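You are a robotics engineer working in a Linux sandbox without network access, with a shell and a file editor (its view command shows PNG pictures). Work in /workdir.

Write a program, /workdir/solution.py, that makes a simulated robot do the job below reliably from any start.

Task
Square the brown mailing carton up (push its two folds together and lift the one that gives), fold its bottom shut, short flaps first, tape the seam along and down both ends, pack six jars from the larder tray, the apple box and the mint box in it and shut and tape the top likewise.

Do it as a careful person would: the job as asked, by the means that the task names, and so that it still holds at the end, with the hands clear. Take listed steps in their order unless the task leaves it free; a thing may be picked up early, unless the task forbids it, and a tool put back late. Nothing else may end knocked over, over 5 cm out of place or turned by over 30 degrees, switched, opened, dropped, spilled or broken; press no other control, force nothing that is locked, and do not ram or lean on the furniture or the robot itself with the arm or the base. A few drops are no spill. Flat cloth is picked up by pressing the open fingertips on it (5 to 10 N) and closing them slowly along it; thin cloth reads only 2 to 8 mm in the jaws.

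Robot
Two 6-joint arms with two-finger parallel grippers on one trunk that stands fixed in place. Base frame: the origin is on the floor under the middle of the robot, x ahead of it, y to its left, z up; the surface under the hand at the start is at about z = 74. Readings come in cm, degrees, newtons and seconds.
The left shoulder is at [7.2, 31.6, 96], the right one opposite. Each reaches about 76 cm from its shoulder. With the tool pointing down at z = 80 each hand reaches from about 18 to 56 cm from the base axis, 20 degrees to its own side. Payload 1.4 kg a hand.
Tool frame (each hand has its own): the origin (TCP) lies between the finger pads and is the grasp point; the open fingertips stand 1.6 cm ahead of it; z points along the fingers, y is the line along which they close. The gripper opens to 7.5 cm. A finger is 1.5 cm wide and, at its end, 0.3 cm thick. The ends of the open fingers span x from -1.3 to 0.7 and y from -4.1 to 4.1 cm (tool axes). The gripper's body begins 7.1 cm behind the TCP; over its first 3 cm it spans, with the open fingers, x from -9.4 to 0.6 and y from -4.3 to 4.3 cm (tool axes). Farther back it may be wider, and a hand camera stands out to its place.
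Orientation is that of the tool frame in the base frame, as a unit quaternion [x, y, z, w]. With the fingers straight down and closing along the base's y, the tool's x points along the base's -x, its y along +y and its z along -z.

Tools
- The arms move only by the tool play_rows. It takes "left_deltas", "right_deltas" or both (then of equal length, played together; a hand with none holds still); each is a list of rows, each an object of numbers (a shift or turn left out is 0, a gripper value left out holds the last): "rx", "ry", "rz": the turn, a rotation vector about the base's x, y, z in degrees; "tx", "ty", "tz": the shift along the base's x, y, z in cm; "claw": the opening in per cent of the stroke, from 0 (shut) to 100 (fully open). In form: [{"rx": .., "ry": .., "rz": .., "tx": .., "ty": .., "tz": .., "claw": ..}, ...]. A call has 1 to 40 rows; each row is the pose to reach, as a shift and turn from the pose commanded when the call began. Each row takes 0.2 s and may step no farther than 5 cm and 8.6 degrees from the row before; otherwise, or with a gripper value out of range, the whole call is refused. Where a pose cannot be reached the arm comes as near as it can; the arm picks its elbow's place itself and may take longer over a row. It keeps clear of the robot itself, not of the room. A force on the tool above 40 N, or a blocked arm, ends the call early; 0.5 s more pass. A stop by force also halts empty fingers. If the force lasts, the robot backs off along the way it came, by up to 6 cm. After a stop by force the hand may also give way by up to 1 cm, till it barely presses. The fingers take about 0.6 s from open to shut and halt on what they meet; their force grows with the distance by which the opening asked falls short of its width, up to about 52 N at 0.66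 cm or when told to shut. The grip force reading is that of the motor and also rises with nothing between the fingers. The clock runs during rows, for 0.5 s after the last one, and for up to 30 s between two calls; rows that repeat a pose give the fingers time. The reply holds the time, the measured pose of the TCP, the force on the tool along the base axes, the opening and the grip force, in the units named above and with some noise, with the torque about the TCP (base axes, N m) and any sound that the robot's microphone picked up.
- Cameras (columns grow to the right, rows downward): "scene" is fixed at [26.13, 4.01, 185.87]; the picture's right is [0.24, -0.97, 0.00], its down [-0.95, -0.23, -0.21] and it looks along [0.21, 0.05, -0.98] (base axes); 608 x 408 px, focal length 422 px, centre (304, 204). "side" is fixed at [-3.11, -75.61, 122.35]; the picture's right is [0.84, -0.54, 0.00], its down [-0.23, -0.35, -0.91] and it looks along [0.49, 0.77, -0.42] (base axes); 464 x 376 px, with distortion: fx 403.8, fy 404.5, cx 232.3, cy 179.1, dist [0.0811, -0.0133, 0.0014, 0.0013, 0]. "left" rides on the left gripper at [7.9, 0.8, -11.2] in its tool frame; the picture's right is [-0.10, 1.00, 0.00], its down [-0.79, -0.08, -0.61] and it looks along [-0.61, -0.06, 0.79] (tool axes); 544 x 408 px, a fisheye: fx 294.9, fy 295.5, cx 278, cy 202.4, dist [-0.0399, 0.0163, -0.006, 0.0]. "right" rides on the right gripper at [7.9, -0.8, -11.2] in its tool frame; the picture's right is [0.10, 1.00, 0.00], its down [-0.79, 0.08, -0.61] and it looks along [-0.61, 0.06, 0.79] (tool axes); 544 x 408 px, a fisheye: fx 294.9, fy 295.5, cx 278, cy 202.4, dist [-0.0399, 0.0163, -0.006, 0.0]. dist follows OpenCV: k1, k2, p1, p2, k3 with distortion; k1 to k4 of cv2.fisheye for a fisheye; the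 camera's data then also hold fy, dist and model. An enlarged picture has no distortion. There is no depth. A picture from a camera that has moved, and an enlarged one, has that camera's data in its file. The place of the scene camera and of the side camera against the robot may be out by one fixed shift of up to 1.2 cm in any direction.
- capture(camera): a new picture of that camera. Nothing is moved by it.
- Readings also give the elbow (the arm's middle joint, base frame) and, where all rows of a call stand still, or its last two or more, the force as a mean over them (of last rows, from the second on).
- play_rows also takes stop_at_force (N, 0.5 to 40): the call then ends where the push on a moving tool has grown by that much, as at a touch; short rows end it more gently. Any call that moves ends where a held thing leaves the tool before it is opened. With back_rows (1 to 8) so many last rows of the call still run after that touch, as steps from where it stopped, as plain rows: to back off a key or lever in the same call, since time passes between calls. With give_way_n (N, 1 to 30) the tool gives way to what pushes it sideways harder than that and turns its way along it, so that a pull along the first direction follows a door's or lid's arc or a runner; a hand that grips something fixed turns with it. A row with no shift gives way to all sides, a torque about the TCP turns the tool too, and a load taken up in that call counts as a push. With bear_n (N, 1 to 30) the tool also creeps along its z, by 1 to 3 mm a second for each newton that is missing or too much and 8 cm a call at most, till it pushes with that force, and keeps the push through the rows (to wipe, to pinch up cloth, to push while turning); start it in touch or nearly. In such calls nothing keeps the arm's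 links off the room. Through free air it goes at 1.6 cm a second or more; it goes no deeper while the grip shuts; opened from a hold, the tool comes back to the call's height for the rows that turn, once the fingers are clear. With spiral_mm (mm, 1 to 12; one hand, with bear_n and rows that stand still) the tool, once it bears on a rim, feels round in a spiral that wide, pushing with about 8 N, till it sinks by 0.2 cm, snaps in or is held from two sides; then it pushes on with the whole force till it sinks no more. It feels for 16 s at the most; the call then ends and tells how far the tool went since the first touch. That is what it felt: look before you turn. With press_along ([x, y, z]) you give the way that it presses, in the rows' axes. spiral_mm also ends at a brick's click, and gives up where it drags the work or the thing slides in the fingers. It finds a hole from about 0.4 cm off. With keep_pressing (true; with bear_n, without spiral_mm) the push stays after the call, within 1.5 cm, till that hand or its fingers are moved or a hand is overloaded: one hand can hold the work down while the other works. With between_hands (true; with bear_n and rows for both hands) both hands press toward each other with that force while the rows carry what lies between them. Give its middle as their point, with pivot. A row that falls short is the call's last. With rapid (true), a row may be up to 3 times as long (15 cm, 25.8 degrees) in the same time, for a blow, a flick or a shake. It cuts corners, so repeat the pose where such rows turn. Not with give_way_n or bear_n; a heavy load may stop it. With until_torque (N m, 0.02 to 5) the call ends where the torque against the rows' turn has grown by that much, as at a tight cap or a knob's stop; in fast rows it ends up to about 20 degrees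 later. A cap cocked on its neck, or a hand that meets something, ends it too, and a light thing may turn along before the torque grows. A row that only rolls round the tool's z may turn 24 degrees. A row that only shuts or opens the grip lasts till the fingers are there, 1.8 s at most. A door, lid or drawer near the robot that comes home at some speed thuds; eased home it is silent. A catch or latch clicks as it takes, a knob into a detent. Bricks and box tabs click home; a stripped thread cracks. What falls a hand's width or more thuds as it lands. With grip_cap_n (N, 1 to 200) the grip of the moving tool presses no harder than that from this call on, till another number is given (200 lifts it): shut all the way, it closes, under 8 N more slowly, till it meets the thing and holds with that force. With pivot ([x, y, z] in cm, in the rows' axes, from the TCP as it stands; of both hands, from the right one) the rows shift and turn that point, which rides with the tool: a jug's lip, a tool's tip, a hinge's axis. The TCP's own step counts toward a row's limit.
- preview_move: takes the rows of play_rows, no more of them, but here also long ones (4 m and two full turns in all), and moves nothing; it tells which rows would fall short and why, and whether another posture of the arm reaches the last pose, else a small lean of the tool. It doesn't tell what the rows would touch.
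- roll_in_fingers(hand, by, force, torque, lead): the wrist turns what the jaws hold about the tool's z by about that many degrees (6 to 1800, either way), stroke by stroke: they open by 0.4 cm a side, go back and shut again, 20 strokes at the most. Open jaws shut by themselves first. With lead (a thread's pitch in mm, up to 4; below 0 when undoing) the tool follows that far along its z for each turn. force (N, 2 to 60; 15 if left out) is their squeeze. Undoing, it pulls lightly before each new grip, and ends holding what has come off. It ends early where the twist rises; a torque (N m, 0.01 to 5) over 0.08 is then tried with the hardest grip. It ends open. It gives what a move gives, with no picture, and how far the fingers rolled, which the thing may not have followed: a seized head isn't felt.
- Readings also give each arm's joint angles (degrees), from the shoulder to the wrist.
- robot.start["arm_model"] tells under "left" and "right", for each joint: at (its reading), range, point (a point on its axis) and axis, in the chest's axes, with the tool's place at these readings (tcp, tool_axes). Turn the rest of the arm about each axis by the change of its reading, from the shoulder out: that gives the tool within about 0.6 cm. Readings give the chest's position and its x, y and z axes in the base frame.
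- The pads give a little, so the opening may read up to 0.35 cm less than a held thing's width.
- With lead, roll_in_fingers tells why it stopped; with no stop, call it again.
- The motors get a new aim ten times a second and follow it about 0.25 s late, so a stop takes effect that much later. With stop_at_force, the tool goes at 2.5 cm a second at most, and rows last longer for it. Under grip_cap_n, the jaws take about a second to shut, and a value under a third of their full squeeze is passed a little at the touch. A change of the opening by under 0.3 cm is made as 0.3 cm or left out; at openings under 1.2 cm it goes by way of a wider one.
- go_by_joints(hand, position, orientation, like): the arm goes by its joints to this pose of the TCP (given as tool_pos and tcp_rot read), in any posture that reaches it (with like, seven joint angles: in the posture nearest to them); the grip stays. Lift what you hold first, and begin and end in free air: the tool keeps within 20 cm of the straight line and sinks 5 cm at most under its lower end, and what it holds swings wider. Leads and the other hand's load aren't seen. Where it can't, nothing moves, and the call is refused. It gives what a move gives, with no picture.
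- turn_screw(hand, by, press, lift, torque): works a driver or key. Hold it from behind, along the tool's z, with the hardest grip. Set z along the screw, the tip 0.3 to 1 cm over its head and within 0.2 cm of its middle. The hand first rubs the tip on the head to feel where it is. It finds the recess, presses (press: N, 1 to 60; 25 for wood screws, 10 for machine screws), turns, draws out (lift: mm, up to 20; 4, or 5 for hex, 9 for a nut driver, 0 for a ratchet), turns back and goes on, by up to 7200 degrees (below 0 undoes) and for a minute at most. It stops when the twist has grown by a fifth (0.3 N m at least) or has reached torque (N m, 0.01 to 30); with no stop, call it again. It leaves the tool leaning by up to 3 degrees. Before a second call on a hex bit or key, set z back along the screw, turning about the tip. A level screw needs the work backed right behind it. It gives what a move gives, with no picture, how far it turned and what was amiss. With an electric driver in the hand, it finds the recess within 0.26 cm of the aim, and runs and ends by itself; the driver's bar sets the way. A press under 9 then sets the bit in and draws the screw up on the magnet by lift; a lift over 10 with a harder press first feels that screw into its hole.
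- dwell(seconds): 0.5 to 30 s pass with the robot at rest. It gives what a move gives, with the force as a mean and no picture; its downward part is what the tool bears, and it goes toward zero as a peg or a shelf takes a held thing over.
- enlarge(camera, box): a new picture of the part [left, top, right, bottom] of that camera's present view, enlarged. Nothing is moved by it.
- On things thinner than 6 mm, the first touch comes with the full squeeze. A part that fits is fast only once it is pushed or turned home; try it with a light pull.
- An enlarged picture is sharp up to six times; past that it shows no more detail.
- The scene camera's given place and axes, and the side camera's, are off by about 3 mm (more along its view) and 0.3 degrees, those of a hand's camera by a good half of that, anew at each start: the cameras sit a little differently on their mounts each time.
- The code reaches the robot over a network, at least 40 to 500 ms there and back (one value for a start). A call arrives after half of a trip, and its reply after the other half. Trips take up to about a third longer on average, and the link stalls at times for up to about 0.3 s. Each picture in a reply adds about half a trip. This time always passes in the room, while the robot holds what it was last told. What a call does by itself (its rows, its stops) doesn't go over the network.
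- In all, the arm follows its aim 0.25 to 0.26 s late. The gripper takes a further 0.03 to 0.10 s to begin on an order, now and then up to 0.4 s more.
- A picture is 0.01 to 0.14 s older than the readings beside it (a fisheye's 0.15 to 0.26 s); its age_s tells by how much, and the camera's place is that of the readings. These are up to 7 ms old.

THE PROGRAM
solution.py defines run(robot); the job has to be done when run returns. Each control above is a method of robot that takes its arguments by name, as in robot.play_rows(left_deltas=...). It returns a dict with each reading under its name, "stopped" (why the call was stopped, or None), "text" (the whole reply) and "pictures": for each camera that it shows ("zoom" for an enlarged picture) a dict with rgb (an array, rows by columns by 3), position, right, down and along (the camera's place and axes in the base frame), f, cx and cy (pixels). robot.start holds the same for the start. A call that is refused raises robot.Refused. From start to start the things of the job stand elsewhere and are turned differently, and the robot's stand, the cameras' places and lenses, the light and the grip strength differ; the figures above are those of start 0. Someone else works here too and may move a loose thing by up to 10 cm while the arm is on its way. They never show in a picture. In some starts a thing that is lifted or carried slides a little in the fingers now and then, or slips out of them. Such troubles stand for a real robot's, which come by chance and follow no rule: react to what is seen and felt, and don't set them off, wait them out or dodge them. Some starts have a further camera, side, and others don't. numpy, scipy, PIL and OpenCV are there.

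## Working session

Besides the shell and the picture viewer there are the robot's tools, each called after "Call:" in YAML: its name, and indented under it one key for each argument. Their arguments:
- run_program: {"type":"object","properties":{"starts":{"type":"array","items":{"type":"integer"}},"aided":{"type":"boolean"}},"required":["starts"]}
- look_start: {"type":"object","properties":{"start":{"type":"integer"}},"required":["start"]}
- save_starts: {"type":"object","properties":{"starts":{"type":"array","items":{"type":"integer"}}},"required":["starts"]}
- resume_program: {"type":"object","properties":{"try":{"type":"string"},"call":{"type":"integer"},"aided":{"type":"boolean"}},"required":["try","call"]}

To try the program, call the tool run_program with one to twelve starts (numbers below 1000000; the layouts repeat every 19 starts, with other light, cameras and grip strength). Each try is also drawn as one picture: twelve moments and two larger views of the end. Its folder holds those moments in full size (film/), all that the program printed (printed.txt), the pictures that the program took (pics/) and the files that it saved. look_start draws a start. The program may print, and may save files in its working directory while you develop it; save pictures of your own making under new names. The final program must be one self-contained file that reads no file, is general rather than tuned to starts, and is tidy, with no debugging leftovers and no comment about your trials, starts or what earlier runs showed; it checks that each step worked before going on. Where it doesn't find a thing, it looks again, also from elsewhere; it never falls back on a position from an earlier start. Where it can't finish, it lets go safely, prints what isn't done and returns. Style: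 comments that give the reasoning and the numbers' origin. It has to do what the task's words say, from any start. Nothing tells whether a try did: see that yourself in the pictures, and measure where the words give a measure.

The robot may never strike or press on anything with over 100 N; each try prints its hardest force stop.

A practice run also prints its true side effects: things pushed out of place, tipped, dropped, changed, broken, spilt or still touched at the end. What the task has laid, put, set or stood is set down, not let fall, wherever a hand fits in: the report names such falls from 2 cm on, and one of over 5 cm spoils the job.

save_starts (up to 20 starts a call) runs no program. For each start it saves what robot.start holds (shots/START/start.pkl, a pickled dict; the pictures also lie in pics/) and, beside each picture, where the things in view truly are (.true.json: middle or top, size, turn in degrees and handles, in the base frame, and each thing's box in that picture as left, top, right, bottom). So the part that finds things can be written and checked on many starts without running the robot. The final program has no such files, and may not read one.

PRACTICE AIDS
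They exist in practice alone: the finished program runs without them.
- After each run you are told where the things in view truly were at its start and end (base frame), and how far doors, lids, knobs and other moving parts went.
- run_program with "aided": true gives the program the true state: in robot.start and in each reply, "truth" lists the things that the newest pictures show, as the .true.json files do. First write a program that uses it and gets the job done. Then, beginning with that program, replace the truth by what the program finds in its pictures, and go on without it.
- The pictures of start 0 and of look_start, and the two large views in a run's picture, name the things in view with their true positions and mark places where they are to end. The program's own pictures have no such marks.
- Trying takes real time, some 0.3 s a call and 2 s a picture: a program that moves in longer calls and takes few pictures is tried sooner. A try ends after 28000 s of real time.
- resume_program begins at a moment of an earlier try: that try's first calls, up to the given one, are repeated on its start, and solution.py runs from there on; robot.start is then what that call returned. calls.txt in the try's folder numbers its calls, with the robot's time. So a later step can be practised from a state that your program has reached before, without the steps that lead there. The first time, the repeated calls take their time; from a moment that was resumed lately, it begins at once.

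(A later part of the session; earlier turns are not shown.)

```bash
cd /workdir && cat src/dev.py
```

```text
# ---- dev helpers
FLUSH=1
import pickle, os, time, sys, io
np.set_printoptions(precision=2, suppress=True, linewidth=200)
NCALL = [0]; LAST = {}
import builtins
def print(*a, **k):
    if os.environ.get('DRY') or os.path.exists('/workdir/off.py') and os.getcwd()=='/workdir' and 'OFFLINE' in globals(): return builtins.print(*a, **k)
    with open('log.txt','a') as f: builtins.print(*a, file=f)
    if str(a[0]).startswith(('FAILED','DONE','Not done')): builtins.print(*a)
_call = Rig.call
def _counted(self, name, **a):
    r = _call(self, name, **a)
    NCALL[0] += 1
    if r.get('stopped'): print('  [%d] %s STOPPED: %s' % (NCALL[0], name, r['stopped'][:90]))
    if name == 'play_rows':
        for l in r['text'].split('\n'):
            if l.split(':')[0].split('_')[0] not in ('left','right','time','chest position','chest axes') and l.strip() and 'joints allow' not in l and not l.startswith('stop'): print('  [%d] |' % NCALL[0], l[:300])
    if 'truth' in r:
        Rig.truth = r['truth']
        for x in Rig.truth: LAST[x['name']] = x
    if 'time' in r: Rig.time = r['time']
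    with open('states.pkl', 'ab') as f: pickle.dump((NCALL[0], _plain(self.arms), Rig.truth), f)
    return r
Rig.call = _counted
Rig.truth = []; Rig.time = 0
_play = Rig.play
def _checked(self, tracks, **o):
    for s, tr in tracks.items():
        rooms = [self.arms[s].room(p, f) for p, c, f in tr]
        if min(rooms) < 0.5:
            k = int(np.argmin(rooms)); print('  [%d] LIMIT %s room %.1f at row %d/%d' % (NCALL[0] + 1, s, rooms[k], k, len(tr)), tr[k][0].p, self.arms[s].joints_for(tr[k][0], tr[k][2]).round(0))
    return _play(self, tracks, **o)
Rig.play = _checked
def show(rig, tag, sides=SIDES):
    for s in sides:
        a = rig.arms[s]
        print('[%d] %s %s aim' % (NCALL[0], tag, s[0]), a.aim.p.round(1), 'err', a.at.p - a.aim.p, rotvec(a.at.R @ a.aim.R.T).round(1), 'F', a.force.round(0), 'gap', a.gap, 'q', a.q.round(0).astype(int))
def truth(name, t=None):
    return [x for x in (t or Rig.truth) if x['name'] == name]
def tshow(tag=''):
    o = []
    for x in Rig.truth:
        n = x['name'].replace('brown mailing carton', 'C')
        if 'now' in x: o.append('%s=%.0f' % (n[2:].replace(' flap','').replace(' bottom','B').replace(' top','T').replace(' wall','W'), x['now']))
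        elif n in ('C', 'red tape gun'): o.append('%s %s yaw %.0f tilt %s' % (n, x['centre'], x['yaw'], x.get('tilt')))
    print('[%d] T %s:' % (NCALL[0], tag), '; '.join(sorted(o)))
def save(name, v):
    cv2.imwrite(name + '.png', cv2.cvtColor(v.rgb if isinstance(v, View) else v, cv2.COLOR_RGB2BGR))
NSNAP = [0]
def snap(rig, p, half=22, cams=('scene', 'side'), tag=''):
    for cam in cams:
        if cam in SIDES: z = rig.look(cam)
        elif cam == 'scene': z = rig.close_up(np.array(p, float), half)
        else:
            v = getattr(rig, 'sideview', None)
            if v is None: continue
            c = v.pixel(p); h = half * v.f[0] / np.linalg.norm(v.pose.p - p)
            H, W = v.rgb.shape[:2]
            hw, hh = min(h * W / H, W / 2), min(h, H / 2)
            c = np.clip(c, [hw, hh], [W - hw, H - hh])
            z = rig.zoom(cam, [c[0] - hw, c[1] - hh, c[0] + hw, c[1] + hh])
        save('s%02d_%s_%s' % (NSNAP[0], tag, cam), z); NSNAP[0] += 1
    tshow(tag)
def _plain(o):
    if isinstance(o, (Pose, View, Arm, ArmModel, Rig, Job)) or type(o).__module__ == Pose.__module__ and hasattr(o, '__dict__') and not isinstance(o, type):
        return ('__obj__', type(o).__name__, {k: _plain(v) for k, v in o.__dict__.items() if k not in ('robot', 'left', 'right') or not isinstance(o, Rig)})
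    if isinstance(o, dict): return {k: _plain(v) for k, v in o.items()}
    if isinstance(o, list): return [_plain(v) for v in o]
    if isinstance(o, tuple): return tuple(_plain(v) for v in o)
    return o
def _live(o):
    if isinstance(o, tuple) and len(o) == 3 and isinstance(o[0], str) and o[0] == '__obj__':
        c = globals()[o[1]]; x = c.__new__(c); x.__dict__.update({k: _live(v) for k, v in o[2].items()}); return x
    if isinstance(o, dict): return {k: _live(v) for k, v in o.items()}
    if isinstance(o, list): return [_live(v) for v in o]
    if isinstance(o, tuple): return tuple(_live(v) for v in o)
    return o
def checkpoint(job, name):
    job.rig.call('dwell', seconds=0.5)
    job.truth_ = Rig.truth
    pickle.dump((NCALL[0], _plain(job)), open('ck_%s.pkl' % name, 'wb'))
    print('CHECKPOINT', name, 'call', NCALL[0], 'time', Rig.time)
def begin(robot, run=None, name=None, at=None):
    if run is None:
        job = Job(robot)
        if 'side' in robot.start['pictures']: job.rig.sideview = View(robot.start['pictures']['side'])
        return job
    NCALL[0], o = pickle.load(open('/workdir/runs/%s/ck_%s.pkl' % (run, name), 'rb'))
    job = _live(o); rig = job.rig
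    rig.robot = robot; rig.left, rig.right = rig.arms['left'], rig.arms['right']
    for a in rig.arms.values():
        a.__dict__.setdefault('adrift',True); a.__dict__.setdefault('held',np.zeros((0,4)))
        if not hasattr(a,'push'): a.load, a.contact, a.push, a.lag = (np.zeros(3), 0.0), TIP, np.zeros(3), np.zeros(6)
    if not hasattr(rig,'obstacles'): rig.obstacles={"bench": Block(Pose((50, 0, TABLE - 20)), (200, 300, 40)),"stand": Block(Pose((0, 0, 80)), (32, 86, 8))}
    Rig.truth = getattr(job, 'truth_', None) or robot.start.get('truth', [])
    if at:
        with open('/workdir/runs/%s/states.pkl' % at[0], 'rb') as f:
            while NCALL[0] != at[1] or f.tell() == 0: NCALL[0], arms, Rig.truth = pickle.load(f)
        rig.arms = _live(arms); rig.left, rig.right = rig.arms['left'], rig.arms['right']
    for x in Rig.truth: LAST[x['name']] = x
    return job
def jacobian(side, q):
    T0 = arm_frames(side, q)[-1]; J = np.zeros((6, 6))
    for k in range(6):
        d = np.zeros(6); d[k] = 0.01; T = arm_frames(side, q + d)[-1]
        J[:, k] = np.r_[(T.p - T0.p) / 100, np.radians(rotvec(T.R @ T0.R.T))] / math.radians(0.01)
    return J

def tframe():
    t = truth('brown mailing carton inside')[0]
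    return place(t['top'][0], t['top'][1], t['yaw'] + 90) @ Pose((4.2, -7.5, 0))
def theta():
    w = [x['now'] if 'back' not in x['name'] else 180 - x['now'] for x in Rig.truth if 'wall' in x['name']]
    return round(w[0], 1) if w else None
def tbox(T=None):
    """true frame of the carton: origin at the middle of the front wall's inner face; x to the top flaps, y to the left fold"""
    P = tparts(T)
    if '' not in P:
        for n, s in (('front bottom flap', 1), ('front top flap', -1)):
            if n in P: return place(*P[n]['pivot'][:2], wrap(heading(P[n]['axis']) + 90, 180)) @ Pose((4.8 * s, 0, 0))
        for n, s in (('back bottom flap', 1), ('back top flap', -1)):
            if n in P and P[n]['pivot'][2] < 76: return place(*P[n]['pivot'][:2], wrap(heading(P[n]['axis']) + 90, 180)) @ Pose((4.8 * s, 15.1, 0))
    t = P.get('') or LAST['brown mailing carton']
    return place(t['centre'][0], t['centre'][1], t['yaw'] + 90)
def tgun():
    t = LAST.get('red tape gun') or dict(centre=[53.1,-31.4,76.9], yaw=15.0)
    return place(t['centre'][0], t['centre'][1], t['yaw'], t['centre'][2]) @ Pose((-2.33, -1.62, 0))
def wrench(arm):
    """outside force and torque (about TCP, base axes) from the motors' lag"""
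    return np.linalg.solve(jacobian(arm.side, arm.q).T, -arm.lag / ArmModel.SOFT)
def tall(*words):
    for x in Rig.truth:
        if any(w in x['name'] for w in words): print('   ', {k: v for k, v in x.items() if k != 'box'})
def tstand():
    """true frame of the standing carton: on the table, x = long axis toward near-left"""
    t = truth('brown mailing carton')[0]; h = 135 + wrap(t['yaw'] - 135, 180)
    return place(*t['centre'][:2], h) @ Pose((0, -7.68 if t['centre'][2] > 83 else 7.68, 0))
def flaps(which='bottom'):
    return ' '.join('%s=%.0f' % (x['name'].split()[3][0].upper(), x['now']) for x in sorted(Rig.truth, key=lambda x: x['name']) if which + ' flap' in x['name'])
def arm_balls(side, pose, gap):
    return np.vstack([placed(pose, hand_shape(round(gap,1))), arm_shape(side, pose)])
def apart(a, b):
    return np.min(np.linalg.norm(a[:, None, :3] - b[None, :, :3], axis=-1) - a[:, None, 3] - b[None, :, 3])
def flap_block(S, out, half, z, a):
    side = np.cross(EZ, out); F = Pose(half * out + z * EZ, np.column_stack([out, side, EZ])).turned(side, -a)
    return Block(S @ F @ Pose((0.17, 0, 3.75)), (0.35, 14.4 if half > 10 else 22, 7.5))
_play2 = Rig.play
def _apart(self, tracks, **o):
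    n = len(next(iter(tracks.values()))); worst = (99, 0)
    for k in range(n):
        e = {s: tracks[s][k][:2] if s in tracks else (a.aim, a.claw) for s, a in self.arms.items()}
        worst = min(worst, (apart(*[arm_balls(s, p, c * .075) for s, (p, c) in e.items()]), k))
    if worst[0] < 0.3: print('  [%d] LIMIT arms apart %.1f at row %d/%d' % (NCALL[0] + 1, *worst, n))
    return _play2(self, tracks, **o)
if os.environ.get('DRY'): Rig.play = _apart

# ---- whole-job helpers
DRY=bool(os.environ.get('DRY')); AIDED=[True]; NSEE=[0]
def _note(self,*w): print('[%d] %.0fs'%(NCALL[0],Rig.time),*[x.round(2) if isinstance(x,np.ndarray) else round(x,2) if isinstance(x,float) else x for x in w])
Bench.note=_note
C_='brown mailing carton'
def tparts(T=None): return {x['name'][len(C_)+1:]:x for x in (Rig.truth if T is None else T) if x['name'].startswith(C_)}
def tcarton(c,T=None,off=np.zeros(3)):
    """true pose (fitted to the truth's centres and hinges), flap angles (None where unknown) and misfit of a carton"""
    T=tparts(T); up=c.height==ON_BOTTOM; which,other=('top','bottom') if up else ('bottom','top')
    names=['left','right']+(['front','back'] if up else ['back','front'])
    ang=[T[n+' '+which+' flap']['now'] if n+' '+which+' flap' in T else None for n in names]
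    th=[x['now'] if 'back' not in k else 180-x['now'] for k,x in T.items() if 'wall' in k]; th=[x['now'] if 'left' not in k else 180-x['now'] for k,x in T.items() if 'wall' in k]
    skew=(90-th[0]) if th else 0.0; pts=[]; dirs=[]
    for k,n in enumerate(names):
        b=FACING[k]*(HALF_LONG if k<2 else HALF_WIDE)+(k>=2)*HALF_WIDE*math.sin(math.radians(skew))*(-EX if n=='back' else EX)*1.0
        for key,f,z in ((n+' '+which+' flap','pivot',c.height-.4*(k<2)),(n+' '+other+' flap','pivot',c.height-DEEP+.4*(k<2)),(n+' wall' if n!='front' else '','centre',c.height-DEEP/2)):
            if key in T:
                pts.append((b+z*EZ,np.array(T[key][f])+off))
                if k>=2 and f=='pivot': dirs.append(heading(T[key]['axis']))
    if '' in T: dirs.append(T['']['yaw'] if abs(c.pose.R[2,2])>.5 else T['']['yaw'])
    if not pts: return None,ang,skew,0
    A,B=map(np.array,zip(*pts)); h0=heading(c.pose.R[:,0])
    def res(v):
        P=c.pose.shifted(vec(v[0],v[1],0)).turned(EZ,v[2]); return np.r_[(P(A)-B).ravel(),[wrap(h0+v[2]-d,180)/5 for d in dirs[:1] if abs(wrap(h0-d,180))<40],v[2]*.001]
    r=optimize.least_squares(res,np.zeros(3)); v=r.x
    return c.pose.shifted(vec(v[0],v[1],0)).turned(EZ,v[2]),ang,skew,float(np.abs(r.fun).max())
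def ttube(c,T,off):
    """truth for any state: fits pose and skew to the hinge middles and wall middles"""
    P=tparts(T); up=c.height==ON_BOTTOM; which,other=('top','bottom') if up else ('bottom','top'); names=['left','right']+(['front','back'] if up else ['back','front'])
    ang=[P[n+' '+which+' flap']['now'] if n+' '+which+' flap' in P else None for n in names]
    pts=[];dirs=[]
    for k,n in enumerate(names):
        for key,f,z in ((n+' '+which+' flap','pivot',0),(n+' '+other+' flap','pivot',DEEP-.8*(k<2)),(n+' wall' if n!='front' else '','centre',DEEP/2-.4*(k<2))):
            if key in P:
                pts.append((k,z,np.array(P[key][f])+off))
                if f=='pivot' and abs(P[key]['axis'][2])<.5: dirs.append((k,heading(P[key]['axis'])))
    if not pts: return None,ang,0
    def make(v): return c.changed(c.pose.shifted(vec(v[0],v[1],0)).turned(EZ,v[2]),skew=c.skew+v[3])
    def res(v):
        W=make(v).panels(); return np.r_[np.ravel([W[k][0](0,0,z)-p for k,z,p in pts]),[wrap(heading(W[k][0].R[:,1])-d,180)/5 for k,d in dirs],v[2]*.002,v[3]*.002]
    r=optimize.least_squares(res,np.zeros(4)); t=make(r.x); t.angles=[a if b is None else b for a,b in zip(c.angles,ang)]
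    return t,ang,float(np.abs(r.fun).max())
def dump(file,view,**d):
    cv2.imwrite(file+'.png',view.rgb[...,::-1])
    pickle.dump(dict(view=_plain({k:x for k,x in view.__dict__.items() if k not in ('rgb','points','seen')}),truth=Rig.truth,**_plain(d)),open(file+'.pkl','wb'))
def _note2(self,*w):
    if w[0]!='fit': return _note(self,*w)
    view,fit=w[1:]; c=fit.carton; g=self.carton; d=g.pose.R.T@(c.middle-g.middle); o=''
    dump('see%03d'%NCALL[0],view,guess=g,fit=c,off=self.off,arms=self.rig.arms)
    if AIDED[0]:
        t,ang,bad=ttube(c,None,self.off)
        if t is not None: o='| err %s %.0f A %s sk %.0f bad %.1f'%((c.middle-t.middle)[:2].round(1),wrap(heading(c.pose.R[:,0])-heading(t.pose.R[:,0])),[None if a is None else round(a) for a in ang],t.skew,bad)
    _note(self,'C %s%s at (%.1f %.1f %.0f) moved %s %.0f s %.0f/%.2f A %s sk %.0f'%('L' if c.lying else 'SU'[c.height==ON_BOTTOM],'T'*c.taped,*c.middle[:2],heading(c.pose.R[:,0]),d.round(1),wrap(heading(c.pose.R[:,0])-heading(g.pose.R[:,0])),fit.score,fit.share,[round(a) for a in c.angles],c.skew),o)
Bench.note=_note2; Bench.off=np.zeros(3)
def tthing(job,thing,near):
    n='red tape gun' if isinstance(thing,Gun) else 'jar' if isinstance(thing,Jar) else thing.name
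    return min(truth(n),key=lambda t:np.linalg.norm(t['centre']+job.off-near),default=None)
_search=Bench.search
def _search2(self,thing,view,near,half):
    r=_search(self,thing,view,near,half); mid=vec(2.33,1.62,0) if isinstance(thing,Gun) else thing.middle
    t=tthing(self,thing,(r or thing.pose)(mid)) if AIDED[0] else None
    dump('find%03d'%NCALL[0],view,name=thing.name,near=near,half=half,things=self.things,true=t,off=self.off,corner=self.corner)
    _note(self,'search',thing.name,'F'*thing.fallen,view.model or 'scene','NONE' if r is None else 'moved %s up %s'%((r(mid)-thing.pose(mid))[:2].round(1),r.R[2].round(1)),'' if t is None else '| true %s yaw %.0f tilt %s'%(np.round(t['centre']+self.off,1),t['yaw'],t.get('tilt'))+('' if r is None else ' err %s'%(r(mid)-t['centre']-self.off).round(1)))
    return r
Bench.search=_search2
_fhg=gun_sits_right
def gun_sits_right(view,gun):
    dump('held%03d'%NCALL[0],view,gun=gun); return _fhg(view,gun)
_pack=Job.pack
def _pack2(self,side,names,slot):
    _pack(self,side,names,slot)
    if DRY or not AIDED[0]: return
    P=self.carton.pose; o=[(np.linalg.norm(P.inv()(t['centre']+self.off)[:2]-slot[:2]),P.inv()(t['centre']+self.off),t) for t in Rig.truth if t['name'] in ('jar',*BOXES)]
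    if o: d,p,t=min(o,key=lambda e:e[0]); _note(self,'   true place off',p[:2]-slot[:2],'z',p[2],'tilt',t.get('tilt'))
Job.pack=_pack2
def stages(robot,first=0,last=99,run=None,fix=lambda job:0):
    AIDED[0]='truth' in robot.start
    job=begin(robot,run,str(first-1)) if run else begin(robot)
    fix(job); steps=job.steps()
    for k in range(first,min(last+1,len(steps))):
        print('=====',k,steps[k][0],'call',NCALL[0],'t %.0f'%Rig.time); t0=time.process_time(); STAGE[0]=k
        try: job.persist(steps[k][1])
        except Failed as e:
            print('FAILED',k,steps[k][0],e)
            if not DRY: snap(job.rig,vec(42,-4,82),half=30); job.give_up()
            return job
        if k==0 and not DRY:
            job.off=np.zeros(3)
            if AIDED[0]: job.off=job.flat.p-(tbox(robot.start['truth']+list(LAST.values()))@Pose((0,-7.55,0))).p
            print('corner',job.corner,'off',job.off,{n:(t.pose.p[:2].round(1).tolist(),round(heading(t.pose.R[:,0]))) for n,t in job.things.items() if isinstance(t,Thing)})
        if k==1: print(*['%s (%.1f %.1f %.0f)'%(n,*p.p[:2],heading(p.R[:,0])) for n in ('flat','lane','standing','spot','upright','parking') for p in [getattr(job,n,None)] if p],'cpu %.0f'%(time.process_time()-t0))
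        if not DRY: checkpoint(job,str(k))
    print('DONE up to',k); return job
STAGE=[0]
def find_ck(robot):
    """the newest checkpoint that this resumed start comes from"""
    import glob, re
    t=robot.start['time']; out=[]
    for f in glob.glob('/workdir/runs/*/printed.txt')+glob.glob('/workdir/runs/*/log.txt'):
        for m in re.finditer(r'CHECKPOINT (\d+) call (\d+) time ([\d.]+)',open(f).read()):
            run=f.split('/')[-2]
            if abs(float(m[3])-t)<3:
                A=pickle.load(open('/workdir/runs/%s/ck_%s.pkl'%(run,m[1]),'rb'))[1][2]['rig'][2]['arms']
                out.append((round(abs(float(m[3])-t)+sum(np.linalg.norm(A[s][2]['read'][2]['p']-robot.start[s+'_tool_pos']) for s in SIDES),2),-int(run[:3]),run,int(m[1])))
    print('RESUME',min(out)); return min(out)[2:]
def resume(robot,last=99,fix=lambda job:0):
    try:
        if robot.start['time']<1: return stages(robot,0,last)
        run,k=find_ck(robot); return stages(robot,k+1,last,run,fix)
    except Exception as e:
        if DRY: raise
        import traceback; print(traceback.format_exc()); print('FAILED crash',repr(e))
```

```bash
cd /workdir && for s in 200 202; do echo "== $s"; sed -n '/===== 17/,/===== 18/p' runs/073_start$s/log.txt | cut -c1-170; done
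```

```text
== 200
===== 17 tape the top call 447 t 1059
[449] 1065s fits tape gun [(0.79, [27.4, -40.0, 76.9])]
[449] 1065s search tape gun  fisheye moved [-0.  -0.1] up [0. 0. 1.] 
[455] 1079s C U at (40.2 -2.3 134) moved [0. 0. 0.] 0 s 23/0.28 A [90, 90, 90, 90] sk 0 
[456] 1079s hub [ 0.04  0.   -0.03] 0.44
[457] 1084s roller (-13.55, -4.5) [-0.25 -0.05 -0.06]
  [458] | heard: rip
[458] 1086s roller (-12.55, -3.2) [-0.62 -0.22 -0.05]
  [459] | heard: rip
[459] 1088s roller (-12.55, -0.9) [-0.59 -0.22 -0.06]
[460] 1091s roller (-10.2, 1.7) [ 0.14  0.13 -0.26]
[461] 1093s roller (-10.2, 1.2) [ 0.25  0.26 -0.45]
[462] 1096s roller (-3, 1.2) [ 0.69  0.3  -0.44]
[463] 1099s roller (-10.2, 1.2) [-0.75 -0.08 -0.34]
[464] 1102s roller (-3, 1.2) [ 0.93  0.25 -0.33]
[465] 1105s roller (-10.2, 1.2) [-1.25 -0.02 -0.29]
[466] 1108s roller (-3, 1.2) [ 0.95  0.13 -0.25]
[467] 1111s roller (-10.2, 1.2) [-1.57 -0.06 -0.24]
[467] 1111s strip False 1.6
[468] 1115s roller (-10.2, 7.2) [-0.02  0.11 -0.19]
  [472] | heard: snap
[472] 1124s roller (-6, 8) [ 0.17  0.17 -0.49]
[479] 1141s C U at (40.6 -1.4 131) moved [ 0.4 -0.9  0. ] -2 s 19/0.12 A [90, 90, 55, 55] sk 0 
[479] 1141s MISHAP the tape does not hold the flaps from end to end
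[481] 1148s C U at (40.6 -1.4 131) moved [ 0. -0.  0.] -0 s 19/0.13 A [90, 90, 55, 55] sk 0 
[481] 1148s right gun [ 27.88 -37.87  76.9 ] [0. 0. 1.] True
[483] 1154s C U at (40.5 -1.5 131) moved [-0.1  0.1  0. ] 0 s 13/0.13 A [90, 90, 55, 55] sk 0 
[485] 1160s level second -0.75
[487] 1165s fits tape gun [(0.78, [27.7, -40.2, 76.9])]
[487] 1165s search tape gun  fisheye moved [ 0.2 -0.2] up [0. 0. 1.] 
[493] 1179s C U at (40.5 -1.5 131) moved [0.  0.1 0. ] -0 s 25/0.29 A [90, 90, 90, 90] sk 0 
[494] 1179s hub [ 0.15  0.   -0.11] 0.44
[495] 1183s roller (-13.55, -4.5) [ 0.04 -0.05 -0.16]
  [496] | heard: rip
[496] 1185s roller (-12.55, -3.2) [-0.59 -0.37 -0.1 ]
  [497] | heard: rip
[497] 1187s roller (-12.55, -0.9) [-0.55 -0.17 -0.16]
[498] 1191s roller (-10.2, 1.7) [ 0.2   0.13 -0.28]
  [499] | heard: rip
[499] 1192s roller (-10.2, 1.2) [ 0.02 -0.54  0.38]
  [500] | heard: rip
[500] 1196s roller (-3, 1.2) [ 0.52 -0.15  0.27]
  [505] | heard: rip, rip
[505] 1205s roller (4, 1.2) [ 0.55 -0.5   0.33]
  [506] | heard: rip
[506] 1208s roller (10.1, 1.2) [ 0.42 -0.58  0.35]
[507] 1212s roller (13.1, -1.3) [-0.16  0.03 -0.09]
  [508] | heard: rip
[508] 1214s roller (12.55, -1.3) [ 0.06 -0.32 -0.04]
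  [509] | heard: rip
[509] 1215s roller (12.55, -3.4) [ 0.07 -0.25  0.26]
  [510] | heard: rip
[510] 1217s roller (12.55, -4.5) [ 0.04 -0.22  0.  ]
[511] 1219s roller (12.55, -4.5) [ 0.09 -0.16 -0.  ]
  [512] | heard: snap
[512] 1220s roller (12.55, -4.5) [-0.18  0.09 -0.13]
[512] 1220s strip True 1.0
[513] 1223s roller (16.0, -4.5) [-0.07  0.06 -0.18]
[517] 1236s roller (-6, 8) [ 0.27  0.06 -0.4 ]
[524] 1253s C UT at (40.4 -1.5 131) moved [ 0.1 -0.   0. ] -0 s 30/0.25 A [90, 90, 90, 90] sk 0 
CHECKPOINT 17 call 525 time 1257.5
===== 18 put the tape gun back call 525 t 1258
== 202
===== 17 tape the top call 408 t 796
[410] 801s fits tape gun [(0.81, [26.8, -41.8, 76.9])]
[410] 801s search tape gun  fisheye moved [0.2 0. ] up [0. 0. 1.] 
[416] 812s C U at (40.2 -1.5 133) moved [-0. -0.  0.] -0 s 24/0.25 A [90, 90, 90, 90] sk 0 
[417] 812s hub [-0.11  0.   -0.11] 0.48
[418] 815s roller (-13.55, -4.5) [-0.16  0.27 -0.12]
  [419] | heard: rip
[419] 817s roller (-12.55, -3.2) [-0.39  0.05 -0.16]
  [420] | heard: rip
[420] 818s roller (-12.55, -0.9) [-0.5   0.25 -0.22]
[421] 821s roller (-10.2, 1.7) [-0.02  0.39 -0.44]
[422] 823s roller (-10.2, 1.2) [-0.06  0.26 -0.4 ]
[423] 826s roller (-3, 1.2) [ 0.26  0.5  -0.39]
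[424] 828s roller (-10.2, 1.2) [-0.58  0.37 -0.34]
[425] 831s roller (-3, 1.2) [ 0.5   0.44 -0.42]
[426] 833s roller (-10.2, 1.2) [-1.18  0.2  -0.36]
[427] 836s roller (-3, 1.2) [ 0.54  0.36 -0.25]
[428] 838s roller (-10.2, 1.2) [-1.83  0.11 -0.23]
[428] 838s strip False 1.6
[429] 841s roller (-10.2, 7.2) [-0.24  0.39 -0.29]
  [433] | heard: snap
[433] 849s roller (-6, 8) [ 0.02  0.36 -0.39]
[440] 864s C U at (40.7 -0.7 130) moved [ 0.3 -0.9  0. ] -3 s 31/0.20 A [90, 90, 55, 55] sk 0 
[440] 864s MISHAP the tape does not hold the flaps from end to end
[442] 870s C U at (40.7 -0.7 130) moved [-0. -0.  0.] -0 s 29/0.18 A [90, 90, 55, 55] sk 0 
[442] 870s right gun [ 26.78 -39.64  76.9 ] [0. 0. 1.] True
[444] 874s C U at (40.7 -0.7 130) moved [-0.   0.1  0. ] 1 s 19/0.18 A [90, 90, 55, 55] sk 0 
[446] 880s level second -0.4
[448] 883s fits tape gun [(0.82, [26.8, -41.7, 76.9])]
[448] 883s search tape gun  fisheye moved [0.1 0.1] up [0. 0. 1.] 
[454] 895s C U at (40.6 -0.8 130) moved [-0.   0.1  0. ] -1 s 29/0.30 A [90, 90, 90, 90] sk 0 
[455] 895s hub [-0.07  0.   -0.18] 0.47
[456] 897s roller (-13.55, -4.5) [-0.13  0.22 -0.21]
  [457] | heard: rip
[457] 899s roller (-12.55, -3.2) [-0.35  0.03 -0.24]
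  [458] | heard: rip
[458] 901s roller (-12.55, -0.9) [-1.19  0.64 -1.15]
[459] 904s roller (-10.2, 1.7) [-0.07  0.34 -0.39]
[460] 905s roller (-10.2, 1.2) [-0.14 -0.43  0.45]
  [461] | heard: rip, rip
[461] 908s roller (-3, 1.2) [ 0.01 -0.3   0.46]
  [466] | heard: rip
[466] 916s roller (4, 1.2) [ 0.3  -0.44  0.42]
  [467] | heard: rip, rip
[467] 918s roller (10.1, 1.2) [ 0.06 -0.44  0.47]
[468] 921s roller (13.1, -1.3) [-0.35  0.26 -0.11]
  [469] | heard: rip
[469] 923s roller (12.55, -1.3) [ 0.14 -0.14 -0.09]
  [470] | heard: rip
[470] 924s roller (12.55, -3.4) [ 0.14 -0.22  0.13]
  [471] | heard: rip
[471] 925s roller (12.55, -4.5) [ 0.17 -0.08 -0.17]
[472] 927s roller (12.55, -4.5) [ 0.12 -0.   -0.16]
  [473] | heard: snap
[473] 928s roller (12.55, -4.5) [-0.03  0.06 -0.29]
[473] 928s strip True 1.0
[474] 930s roller (16.0, -4.5) [-0.12  0.31 -0.2 ]
[478] 941s roller (-6, 8) [ 0.14  0.33 -0.2 ]
[485] 955s C UT at (40.7 -0.8 130) moved [-0. -0.  0.] -0 s 32/0.26 A [90, 90, 90, 90] sk 0 
CHECKPOINT 17 call 486 time 958.4
===== 18 put the tape gun back call 486 t 958
```

```bash
cd /workdir && for s in 207 201; do echo "== $s"; sed -n '/===== 17/,/===== 18/p' runs/073_start$s/log.txt | cut -c1-170; done; echo; sed -n '/===== 6/,$p' runs/073_start204/log.txt | cut -c1-170
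```

```text
== 207
===== 17 tape the top call 416 t 971
[418] 976s fits tape gun [(0.78, [34.4, -41.6, 76.9])]
[418] 976s search tape gun  fisheye moved [-0.3  0.2] up [0. 0. 1.] 
[424] 990s C U at (40.5 -1.7 134) moved [-0.  0.  0.] -0 s 21/0.24 A [90, 90, 90, 90] sk 0 
[425] 990s hub [-0.04  0.11  0.  ] 0.49
[426] 994s roller (-13.55, -4.5) [-0.17  0.11 -0.25]
  [427] | heard: rip
[427] 997s roller (-12.55, -3.2) [-0.58 -0.06 -0.33]
  [428] | heard: rip
[428] 998s roller (-12.55, -0.9) [-0.66  0.08 -0.35]
[429] 1002s roller (-10.2, 1.7) [ 0.33  0.49 -0.54]
[430] 1003s roller (-10.2, 1.7) [ 0.09  0.4  -0.54]
[431] 1004s roller (-10.2, 1.7) [ 0.07  0.44 -0.57]
[432] 1006s roller (-10.2, 1.7) [ 0.12  0.49 -0.56]
[433] 1008s roller (-10.2, 1.2) [-0.16 -0.31 -0.98]
[434] 1011s roller (-3, 1.2) [ 0.72 -0.31 -1.02]
[435] 1014s roller (-10.2, 1.2) [-2.43 -0.97 -0.83]
[436] 1017s roller (-3, 1.2) [ 0.95 -0.35 -0.82]
[437] 1020s roller (-10.2, 1.2) [-1.5  -0.8  -0.76]
[438] 1023s roller (-3, 1.2) [ 1.16 -0.41 -0.77]
[439] 1026s roller (-10.2, 1.2) [-1.8  -0.89 -0.68]
[439] 1026s strip False 1.6
[440] 1029s roller (-10.2, 7.2) [-0.21 -0.74 -0.44]
  [444] | heard: snap
[444] 1038s roller (-6, 8) [ 0.03 -0.72 -0.59]
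[451] 1054s C U at (40.8 -1.0 132) moved [ 0.3 -0.7  0. ] -2 s 21/0.14 A [90, 90, 55, 55] sk 0 
[451] 1054s MISHAP the tape does not hold the flaps from end to end
[453] 1061s C U at (40.8 -1.0 132) moved [ 0. -0.  0.] -0 s 20/0.14 A [90, 90, 55, 55] sk 0 
[453] 1061s right gun [ 34.78 -39.64  76.9 ] [0. 0. 1.] True
[455] 1066s C U at (40.8 -1.1 132) moved [-0.1  0.1  0. ] 0 s 15/0.15 A [90, 90, 55, 55] sk 0 
[457] 1072s level second -0.42
[459] 1077s fits tape gun [(0.78, [34.1, -41.7, 76.9]), (0.58, [36.2, -38.5, 76.9])]
[459] 1077s search tape gun  fisheye moved [-0.6  0.1] up [0. 0. 1.] 
[465] 1091s C U at (40.8 -1.2 131) moved [-0.  0.  0.] -0 s 28/0.31 A [90, 90, 90, 90] sk 0 
[466] 1091s hub [ 0.07  0.04 -0.08] 0.48
[467] 1095s roller (-13.55, -4.5) [-0.2   0.08 -0.27]
  [468] | heard: rip
[468] 1097s roller (-12.55, -3.2) [-0.7  -0.09 -0.33]
  [469] | heard: rip
[469] 1099s roller (-12.55, -0.9) [-0.75  0.1  -0.3 ]
[470] 1102s roller (-10.2, 1.7) [-0.16  0.2  -0.25]
  [471] | heard: rip
[471] 1104s roller (-10.2, 1.2) [-0.12 -0.15 -0.09]
  [472] | heard: rip
[472] 1107s roller (-3, 1.2) [ 0.32  0.12 -0.13]
  [477] | heard: rip, rip
[477] 1117s roller (4, 1.2) [ 0.23 -0.08 -0.1 ]
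  [478] | heard: rip
[478] 1120s roller (10.1, 1.2) [ 0.33 -0.1   0.03]
[479] 1123s roller (13.1, -1.3) [-0.35  0.11  0.  ]
  [480] | heard: rip
[480] 1125s roller (12.55, -1.3) [-0.36 -0.1   0.19]
  [481] | heard: rip
[481] 1127s roller (12.55, -3.4) [-0.38 -0.02  0.3 ]
  [482] | heard: rip
[482] 1128s roller (12.55, -4.5) [-0.35 -0.06  0.16]
[483] 1130s roller (12.55, -4.5) [-0.33  0.07  0.05]
  [484] | heard: snap
[484] 1132s roller (12.55, -4.5) [-0.59  0.17 -0.12]
[484] 1132s strip True 1.0
[485] 1134s roller (16.0, -4.5) [-0.17  0.14 -0.08]
[489] 1146s roller (-6, 8) [ 0.08  0.19 -0.44]
  [493] play_rows STOPPED: stopped in row 1 (right hand): the force on the tool passed its limit at 40 N (the reading
[493] 1160s MISHAP an arm ran into something
[500] 1171s C UT at (40.7 -1.1 131) moved [ 0.2 -0.   0. ] 0 s 29/0.25 A [90, 90, 90, 90] sk 0 
[500] 1171s right gun [ 34.78 -39.64  76.9 ] [0. 0. 1.] True
[501] 1171s C UT at (40.7 -1.1 131) moved [0. 0. 0.] -0 s 28/0.25 A [90, 90, 90, 90] sk 0 
CHECKPOINT 17 call 502 time 1177.6
===== 18 put the tape gun back call 502 t 1178
== 201
===== 17 tape the top call 433 t 1018
[435] 1024s fits tape gun [(0.81, [29.5, -46.3, 76.9]), (0.55, [32.0, -43.5, 76.9])]
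[435] 1024s search tape gun  fisheye moved [ 0.1 -0.3] up [0. 0. 1.] 
[441] 1037s C U at (38.9 -0.2 137) moved [ 0. -0.  0.] -0 s 27/0.31 A [90, 90, 90, 90] sk 0 
[442] 1037s hub [ 0.   -0.15 -0.07] 0.48
[443] 1041s roller (-13.55, -4.5) [-0.27  0.27 -0.13]
  [444] | heard: rip
[444] 1044s roller (-12.55, -3.2) [-0.5   0.09  0.04]
  [445] | heard: rip
[445] 1045s roller (-12.55, -0.9) [-0.46  0.14  0.05]
[446] 1049s roller (-10.2, 1.7) [-0.15  0.33 -0.03]
  [447] | heard: rip
[447] 1051s roller (-10.2, 1.2) [-0.26 -0.2   0.42]
  [448] | heard: rip, rip
[448] 1054s roller (-3, 1.2) [-0.07 -0.16  0.46]
  [453] | heard: rip
[453] 1063s roller (4, 1.2) [ 0.18 -0.44  0.39]
  [454] | heard: rip, rip
[454] 1066s roller (10.1, 1.2) [ 0.04 -0.17  0.37]
[455] 1069s roller (13.1, -1.3) [-0.54  0.39 -0.07]
[456] 1070s roller (13.1, -1.3) [-0.13 -0.04  0.08]
  [457] | heard: rip
[457] 1072s roller (12.55, -1.3) [ 0.36 -0.55 -0.2 ]
  [458] | heard: rip
[458] 1074s roller (12.55, -3.4) [ 0.39 -0.47  0.04]
  [459] | heard: rip
[459] 1075s roller (12.55, -4.5) [ 0.39 -0.56 -0.29]
[460] 1077s roller (12.55, -4.5) [ 0.38 -0.57 -0.23]
  [461] | heard: snap
[461] 1078s roller (12.55, -4.5) [ 0.22 -0.33 -0.21]
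[461] 1078s strip True 1.0
[462] 1081s roller (16.0, -4.5) [-0.48  0.18 -0.16]
[466] 1093s roller (-6, 8) [-0.13  0.02 -0.44]
[473] 1110s C UT at (38.9 -0.3 137) moved [0. 0. 0.] 0 s 32/0.28 A [90, 90, 90, 90] sk 0 
CHECKPOINT 17 call 474 time 1114.0
===== 18 put the tape gun back call 474 t 1114

===== 6 tape the bottom call 147 t 322
[149] 327s fits tape gun [(0.81, [32.1, -36.8, 76.9]), (0.62, [33.5, -33.3, 76.9])]
[149] 327s search tape gun  fisheye moved [ 0.1 -1.1] up [0. 0. 1.] 
[155] 342s C S at (41.7 -8.9 125) moved [-0.   0.8  0. ] -2 s 25/0.28 A [90, 90, 90, 90] sk -6 
[156] 342s hub [ 0.3  -0.04 -0.19] 0.46
[157] 346s roller (-13.55, -4.5) [ 0.18 -0.01 -0.12]
  [158] | heard: rip
[158] 349s roller (-12.55, -3.2) [-1.16 -0.28  0.1 ]
  [159] | heard: rip
[159] 350s roller (-12.55, -0.9) [-1.12 -0.11  0.06]
[160] 354s roller (-10.2, 1.7) [ 0.15  0.29 -0.24]
  [161] | heard: rip
[161] 355s roller (-10.2, 1.2) [ 1.28 -1.99  3.06]
  [162] | heard: rip
[162] 358s roller (-3, 1.2) [ 6.87 -3.25  2.94]
[162] 358s strip False 1.0
  [163] | heard: rip, snap
[163] 361s roller (-3, 7.2) [ 0.17  0.09 -0.  ]
[167] 370s roller (-6, 8) [ 0.42  0.22 -0.12]
[174] 386s C S at (39.8 -8.9 119) moved [1.1 1.5 0. ] -7 s 21/0.19 A [90, 90, 90, 90] sk -6 
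[174] 386s MISHAP the tape does not hold the flaps from end to end
[176] 392s C S at (47.3 -5.8 119) moved [-0.9 -8.1  0. ] 0 s 3/0.02 A [90, 90, 55, 55] sk -6 
[177] 392s C S at (47.4 -5.8 119) moved [-0.9 -8.1  0. ] 0 s 16/0.10 A [90, 90, 55, 55] sk -6 
[178] 392s C S at (47.3 -5.9 119) moved [-0.9 -8.   0. ] 0 s 2/0.01 A [90, 90, 55, 55] sk -6 
[178] 392s right gun [ 31.67 -33.6   76.9 ] [0. 0. 1.] True
[180] 406s C S at (46.4 -4.2 119) moved [1.8 0.  0. ] 0 s 4/0.03 A [90, 90, 55, 55] sk -6 
[182] 412s level second -1.4
[184] 416s fits tape gun [(0.81, [32.4, -35.6, 76.9])]
[184] 416s search tape gun  fisheye moved [0.4 0.1] up [0. 0. 1.] 
[190] 430s C S at (46.6 -5.1 120) moved [-0.8  0.3  0. ] 0 s 5/0.05 A [90, 90, 90, 90] sk -6 
[191] 430s hub [ 0.34  0.   -0.15] 0.46
[192] 434s roller (-13.55, -4.5) [ 0.09  0.41 -0.19]
[193] 436s roller (-12.55, -3.2) [-1.16 -0.25  0.05]
[194] 438s roller (-13.55, -4.5) [ 0.13  0.19 -0.08]
[195] 440s roller (-12.55, -3.2) [-1.26 -0.27  0.19]
[196] 442s roller (-13.55, -4.5) [ 0.17  0.41 -0.16]
[197] 444s roller (-12.55, -3.2) [-1.54 -0.35 -0.  ]
[198] 446s roller (-13.55, -4.5) [ 0.14  0.28 -0.17]
[198] 446s strip False 1.6
[199] 448s roller (-16.0, -4.5) [ 0.23  0.18 -0.05]
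[203] 458s roller (-6, 8) [-0.04  0.47 -0.27]
[210] 473s C S at (39.0 -11.6 117) moved [-1.8  9.8  0. ] -2 s 23/0.20 A [90, 90, 90, 90] sk -6 
[211] 473s C S at (39.0 -11.5 117) moved [-1.7  9.8  0. ] -2 s 24/0.21 A [90, 90, 90, 90] sk -6 
[211] 473s MISHAP the tape does not hold the flaps from end to end
[213] 481s C S at (46.4 -8.4 118) moved [-0.6 -8.   0. ] 0 s 1/0.01 A [90, 90, 55, 55] sk -6 
[214] 481s C S at (46.5 -8.5 117) moved [-0.8 -8.1  0. ] 0 s 11/0.08 A [90, 90, 55, 55] sk -6 
[214] 481s MISHAP cannot make out the carton
[215] 481s C S at (46.4 -8.4 118) moved [-0.7 -8.   0. ] 0 s 2/0.01 A [90, 90, 55, 55] sk -6 
[216] 481s C S at (46.5 -8.5 118) moved [-0.8 -8.1  0. ] 0 s 11/0.08 A [90, 90, 55, 55] sk -6 
[216] 481s MISHAP cannot make out the carton
[217] 481s C S at (46.4 -8.5 118) moved [-0.7 -8.   0. ] 0 s 2/0.01 A [90, 90, 55, 55] sk -6 
[218] 481s C S at (46.5 -8.6 117) moved [-0.9 -8.1  0. ] 0 s 11/0.08 A [90, 90, 55, 55] sk -6 
[218] 481s MISHAP cannot make out the carton
FAILED 6 tape the bottom cannot make out the carton
[220] T : 
[221] 481s C S at (46.4 -8.4 118) moved [-0.7 -8.   0. ] 1 s 1/0.01 A [90, 90, 55, 55] sk -6 
[222] 481s C S at (46.5 -8.5 118) moved [-0.8 -8.1  0. ] 0 s 11/0.08 A [90, 90, 55, 55] sk -6 
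[222] 481s MISHAP cannot make out the carton
[222] 481s shift tape gun 12 False -inf None
[222] 481s MISHAP the tape gun is out of reach
[223] 481s C S at (46.4 -8.5 118) moved [-0.7 -8.   0. ] 0 s 2/0.01 A [90, 90, 55, 55] sk -6 
[224] 481s C S at (46.5 -8.5 117) moved [-0.8 -8.1  0. ] -0 s 12/0.08 A [90, 90, 55, 55] sk -6 
[224] 481s MISHAP cannot make out the carton
```

```bash
cd /workdir && for s in 200 201 202 203 205 206 207; do echo "== $s"; grep "level\|roller (-10.2, 1.2)" runs/073_start$s/log.txt | cut -c1-100 | awk '{printf "%s | ", $0} END {print ""}' | sed 's/[0-9]*s //g; s/roller (-10.2, 1.2)/R/g; s/level //g'; done; cat exp/all.py; cat exp/x.py; grep -n "def fork" -A22 src/*.py | head -60
```

```text
== 200
[142] first -0.35 | [153] second -0.78 | [168] R [-0.53 -0.4   0.63] | [435] first -0.23 | [446] second -0.47 | [461] R [ 0.25  0.26 -0.45] | [463] R [-0.75 -0.08 -0.34] | [465] R [-1.25 -0.02 -0.29] | [467] R [-1.57 -0.06 -0.24] | [485] second -0.75 | [499] R [ 0.02 -0.54  0.38] | 
== 201
[136] first -0.25 | [147] second -1.07 | [162] R [-0.18 -0.45  0.5 ] | [421] first -0.15 | [432] second -0.75 | [447] R [-0.26 -0.2   0.42] | 
== 202
[143] first -0.05 | [154] second -0.47 | [169] R [-0.15 -0.33  0.35] | [396] first -0.1 | [407] second -0.28 | [422] R [-0.06  0.26 -0.4 ] | [424] R [-0.58  0.37 -0.34] | [426] R [-1.18  0.2  -0.36] | [428] R [-1.83  0.11 -0.23] | [446] second -0.4 | [460] R [-0.14 -0.43  0.45] | 
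== 203
[131] first -0.38 | [142] second -0.8 | [172] R [-0.28 -0.3   0.3 ] | [400] first -0.32 | [411] second -0.75 | [426] R [-0.06 -0.47  0.36] | 
== 205
[154] first -0.33 | [165] second -0.55 | [182] R [-0.45 -0.86  0.34] | [448] first -0.31 | [459] second -0.35 | [474] R [ 0.28 -0.25  0.23] | 
== 206
[130] first -0.22 | [141] second -0.6 | [156] R [-0.4  -0.22  0.32] | [383] first -0.1 | [394] second -0.48 | [409] R [-0.3  -0.35  0.44] | 
== 207
[151] first 0.04 | [162] second -0.41 | [178] R [-0.14 -0.27 -0.01] | [404] first 0.19 | [415] second -0.17 | [433] R [-0.16 -0.31 -0.98] | [435] R [-2.43 -0.97 -0.83] | [437] R [-1.5  -0.8  -0.76] | [439] R [-1.8  -0.89 -0.68] | [457] second -0.42 | [471] R [-0.12 -0.15 -0.09] | 
def run(robot):
    resume(robot,99)
class Stop(Exception): pass
def _begin(self):
    end=self.END; rig=self.rig
    def tell(tag):
        arm=rig.right; g=self.frame.inv()@arm.at@TAPE_GRIP.inv(); t=truth('red tape gun')
        print(tag,'heard[%s]'%rig.heard,'roller',(g(ROLLER)-(0,0,self.height+.25)).round(2),'gx',g.R[:,0].round(2),'gz',g.R[:,2].round(2),'F',(self.frame.R.T@arm.force).round(0),
              t and (self.frame.inv()(vec(*t[0]['centre'])+JOB[0].off)-g(2.33,1.62,0)).round(2)); rig.heard=''
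    self.go((-end - 1, -5, -10, 0, 0), step=1.5); self.settle(EY); tell('pre')
    save('pre',rig.look('right'))
    for st in [(-end-0.5,-5,-10,0,0),(-end,-5,-10,0,0),(-end,-5,-10,2,0),(-end,-5,-10,4,0),(-end,-5,-10,6.5,0),(-end,-4.5,-9.2,6.5,.2),(-end,-4,-8.4,6.5,.5),(-end,-3.4,-7.5,6.5,.7),(-end,-2,-5,6.5,.7)]:
        self.go(st); tell(str(st))
        if st[3]==6.5 and st[1]==-5: save('press',rig.look('right')); snap(rig,self.frame(-13,0,8),14)
    self.go((-end-3,-2,-5,0,0)); tell('off'); snap(rig,self.frame(-13,0,8),14); save('off',rig.look('right'))
    raise Stop()
Strip.begin=_begin
JOB=[0]
def run(robot): resume(robot,17,lambda job: JOB.__setitem__(0,job))
src/e_world.py:264:def fork(flap, height, angle, wider=0.0):
src/e_world.py-265-    """The left hand astride a long flap, and its opening. The outer pad bears on the edge, where it does not slip,
src/e_world.py-266-    and the inner fingertip keeps it there; then the hand stands up and opens, so that both tips end on the lid."""
src/e_world.py-267-    out = FACING[flap]
src/e_world.py-268-    axis = np.cross(out, EZ)
src/e_world.py-269-    if flap == FIRST:
src/e_world.py-270-        gap = np.interp(angle, [0, 10, 20, 30, 40, 52, 62, 72, 82, 90], [3.1, 2.25, 1.65, 1.2, 0.8, 0.8, 1.7, 2.6, 3.1, 3.3])
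src/e_world.py-271-    else:
src/e_world.py-272-        gap = np.interp(angle, [0, 20, 40, 52, 62, 72, 90], [3.6, 2.6, 2.0, 2.0, 3.4, 4.8, 4.8])
src/e_world.py-273-    roll = np.interp(angle, [0, 52, 62, 72, 82, 90], [50, 50, 44, 22, 8, 0])
src/e_world.py-274-    R = rot(axis, roll) @ down(180, 58)
src/e_world.py-275-    depth = np.interp(angle, [0, 40, 60, 80], [1.8, 1.6, 1.6, 1.9])
src/e_world.py-276-    point = on_flap(flap, height, angle, HINGE_TO_EDGE, FORK_X[flap] * EX) - depth * rot(axis, max(angle, roll)) @ EZ
src/e_world.py-277-    return tip_at(point, R, vec(0.5, np.sign(out @ R[:, 1]) * (gap + wider) / 2, 1.6)), gap + wider
src/e_world.py-278-
src/e_world.py-279-
src/e_world.py-280-def pin(height):
src/e_world.py-281-    """The shut right fingers on the first long flap."""
src/e_world.py-282-    return tip_at(on_flap(FIRST, height, 90, 5.8, -2 * EX), down(-90, 18), TIP_EDGE)
src/e_world.py-283-
src/e_world.py-284-
src/e_world.py-285-def corner_holds(height):
src/e_world.py-286-    """The left fingers on the lid's near corner. The hand leans far out, so that the forearm passes beside the gun's handle;
--
src/i_job.py:289:    def fork_rows(self, flap, angles):
src/i_job.py-290-        """The left hand's rows for a long flap. The jaws only follow changes of 0.3 cm or more."""
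src/i_job.py-291-        rows, gap = [], STROKE * self.rig.left.claw / 100
src/i_job.py-292-        for angle in angles:
src/i_job.py-293-            pose, wanted = fork(flap, self.carton.height, angle)
src/i_job.py-294-            rows.append((self.carton.pose @ pose, claw_for(gap), -np.interp(angle, [10, 25, 50, 65], [6, 5.1, 5.1, 6]) * EZ))
src/i_job.py-295-            gap = wanted if abs(wanted - gap) > 0.33 else gap
src/i_job.py-296-        return rows + [(rows[-1][0], claw_for(gap), rows[-1][2])] * 2
src/i_job.py-297-
src/i_job.py-298-    def start_long(self, flap):
src/i_job.py-299-        """Sets the left hand astride a long flap and folds it a little over half way."""
src/i_job.py-300-        rig, arm, height = self.rig, self.rig.left, self.carton.height
src/i_job.py-301-        self.in_work = [flap]
src/i_job.py-302-        wide, opening = fork(flap, height, 0, 4.5 - fork(flap, height, 0)[1])
src/i_job.py-303-        self.hover(claw_for(opening), left=wide.shifted(5.6 * EZ))
src/i_job.py-304-        rig.move(left=self.carton.pose @ wide.shifted(0.7 * EZ), step=1.2)
src/i_job.py-305-        pose, opening = fork(flap, height, 0)
src/i_job.py-306-        outer = np.sign(FACING[flap] @ pose.R[:, 1])
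src/i_job.py-307-        arm.contact = vec(0.5, 1.5 * outer, 0)
src/i_job.py-308-        rig.move(left=self.carton.pose @ pose, claw=claw_for(opening), push=-4 * EZ, rows=3, hold=1)
src/i_job.py-309-        arm.contact = vec(0.5, outer, 0.5)
src/i_job.py-310-        rig.play(dict(left=self.fork_rows(flap, np.linspace(0, 52, 12))))
src/i_job.py-311-        self.carton.angles[flap] = 52
```

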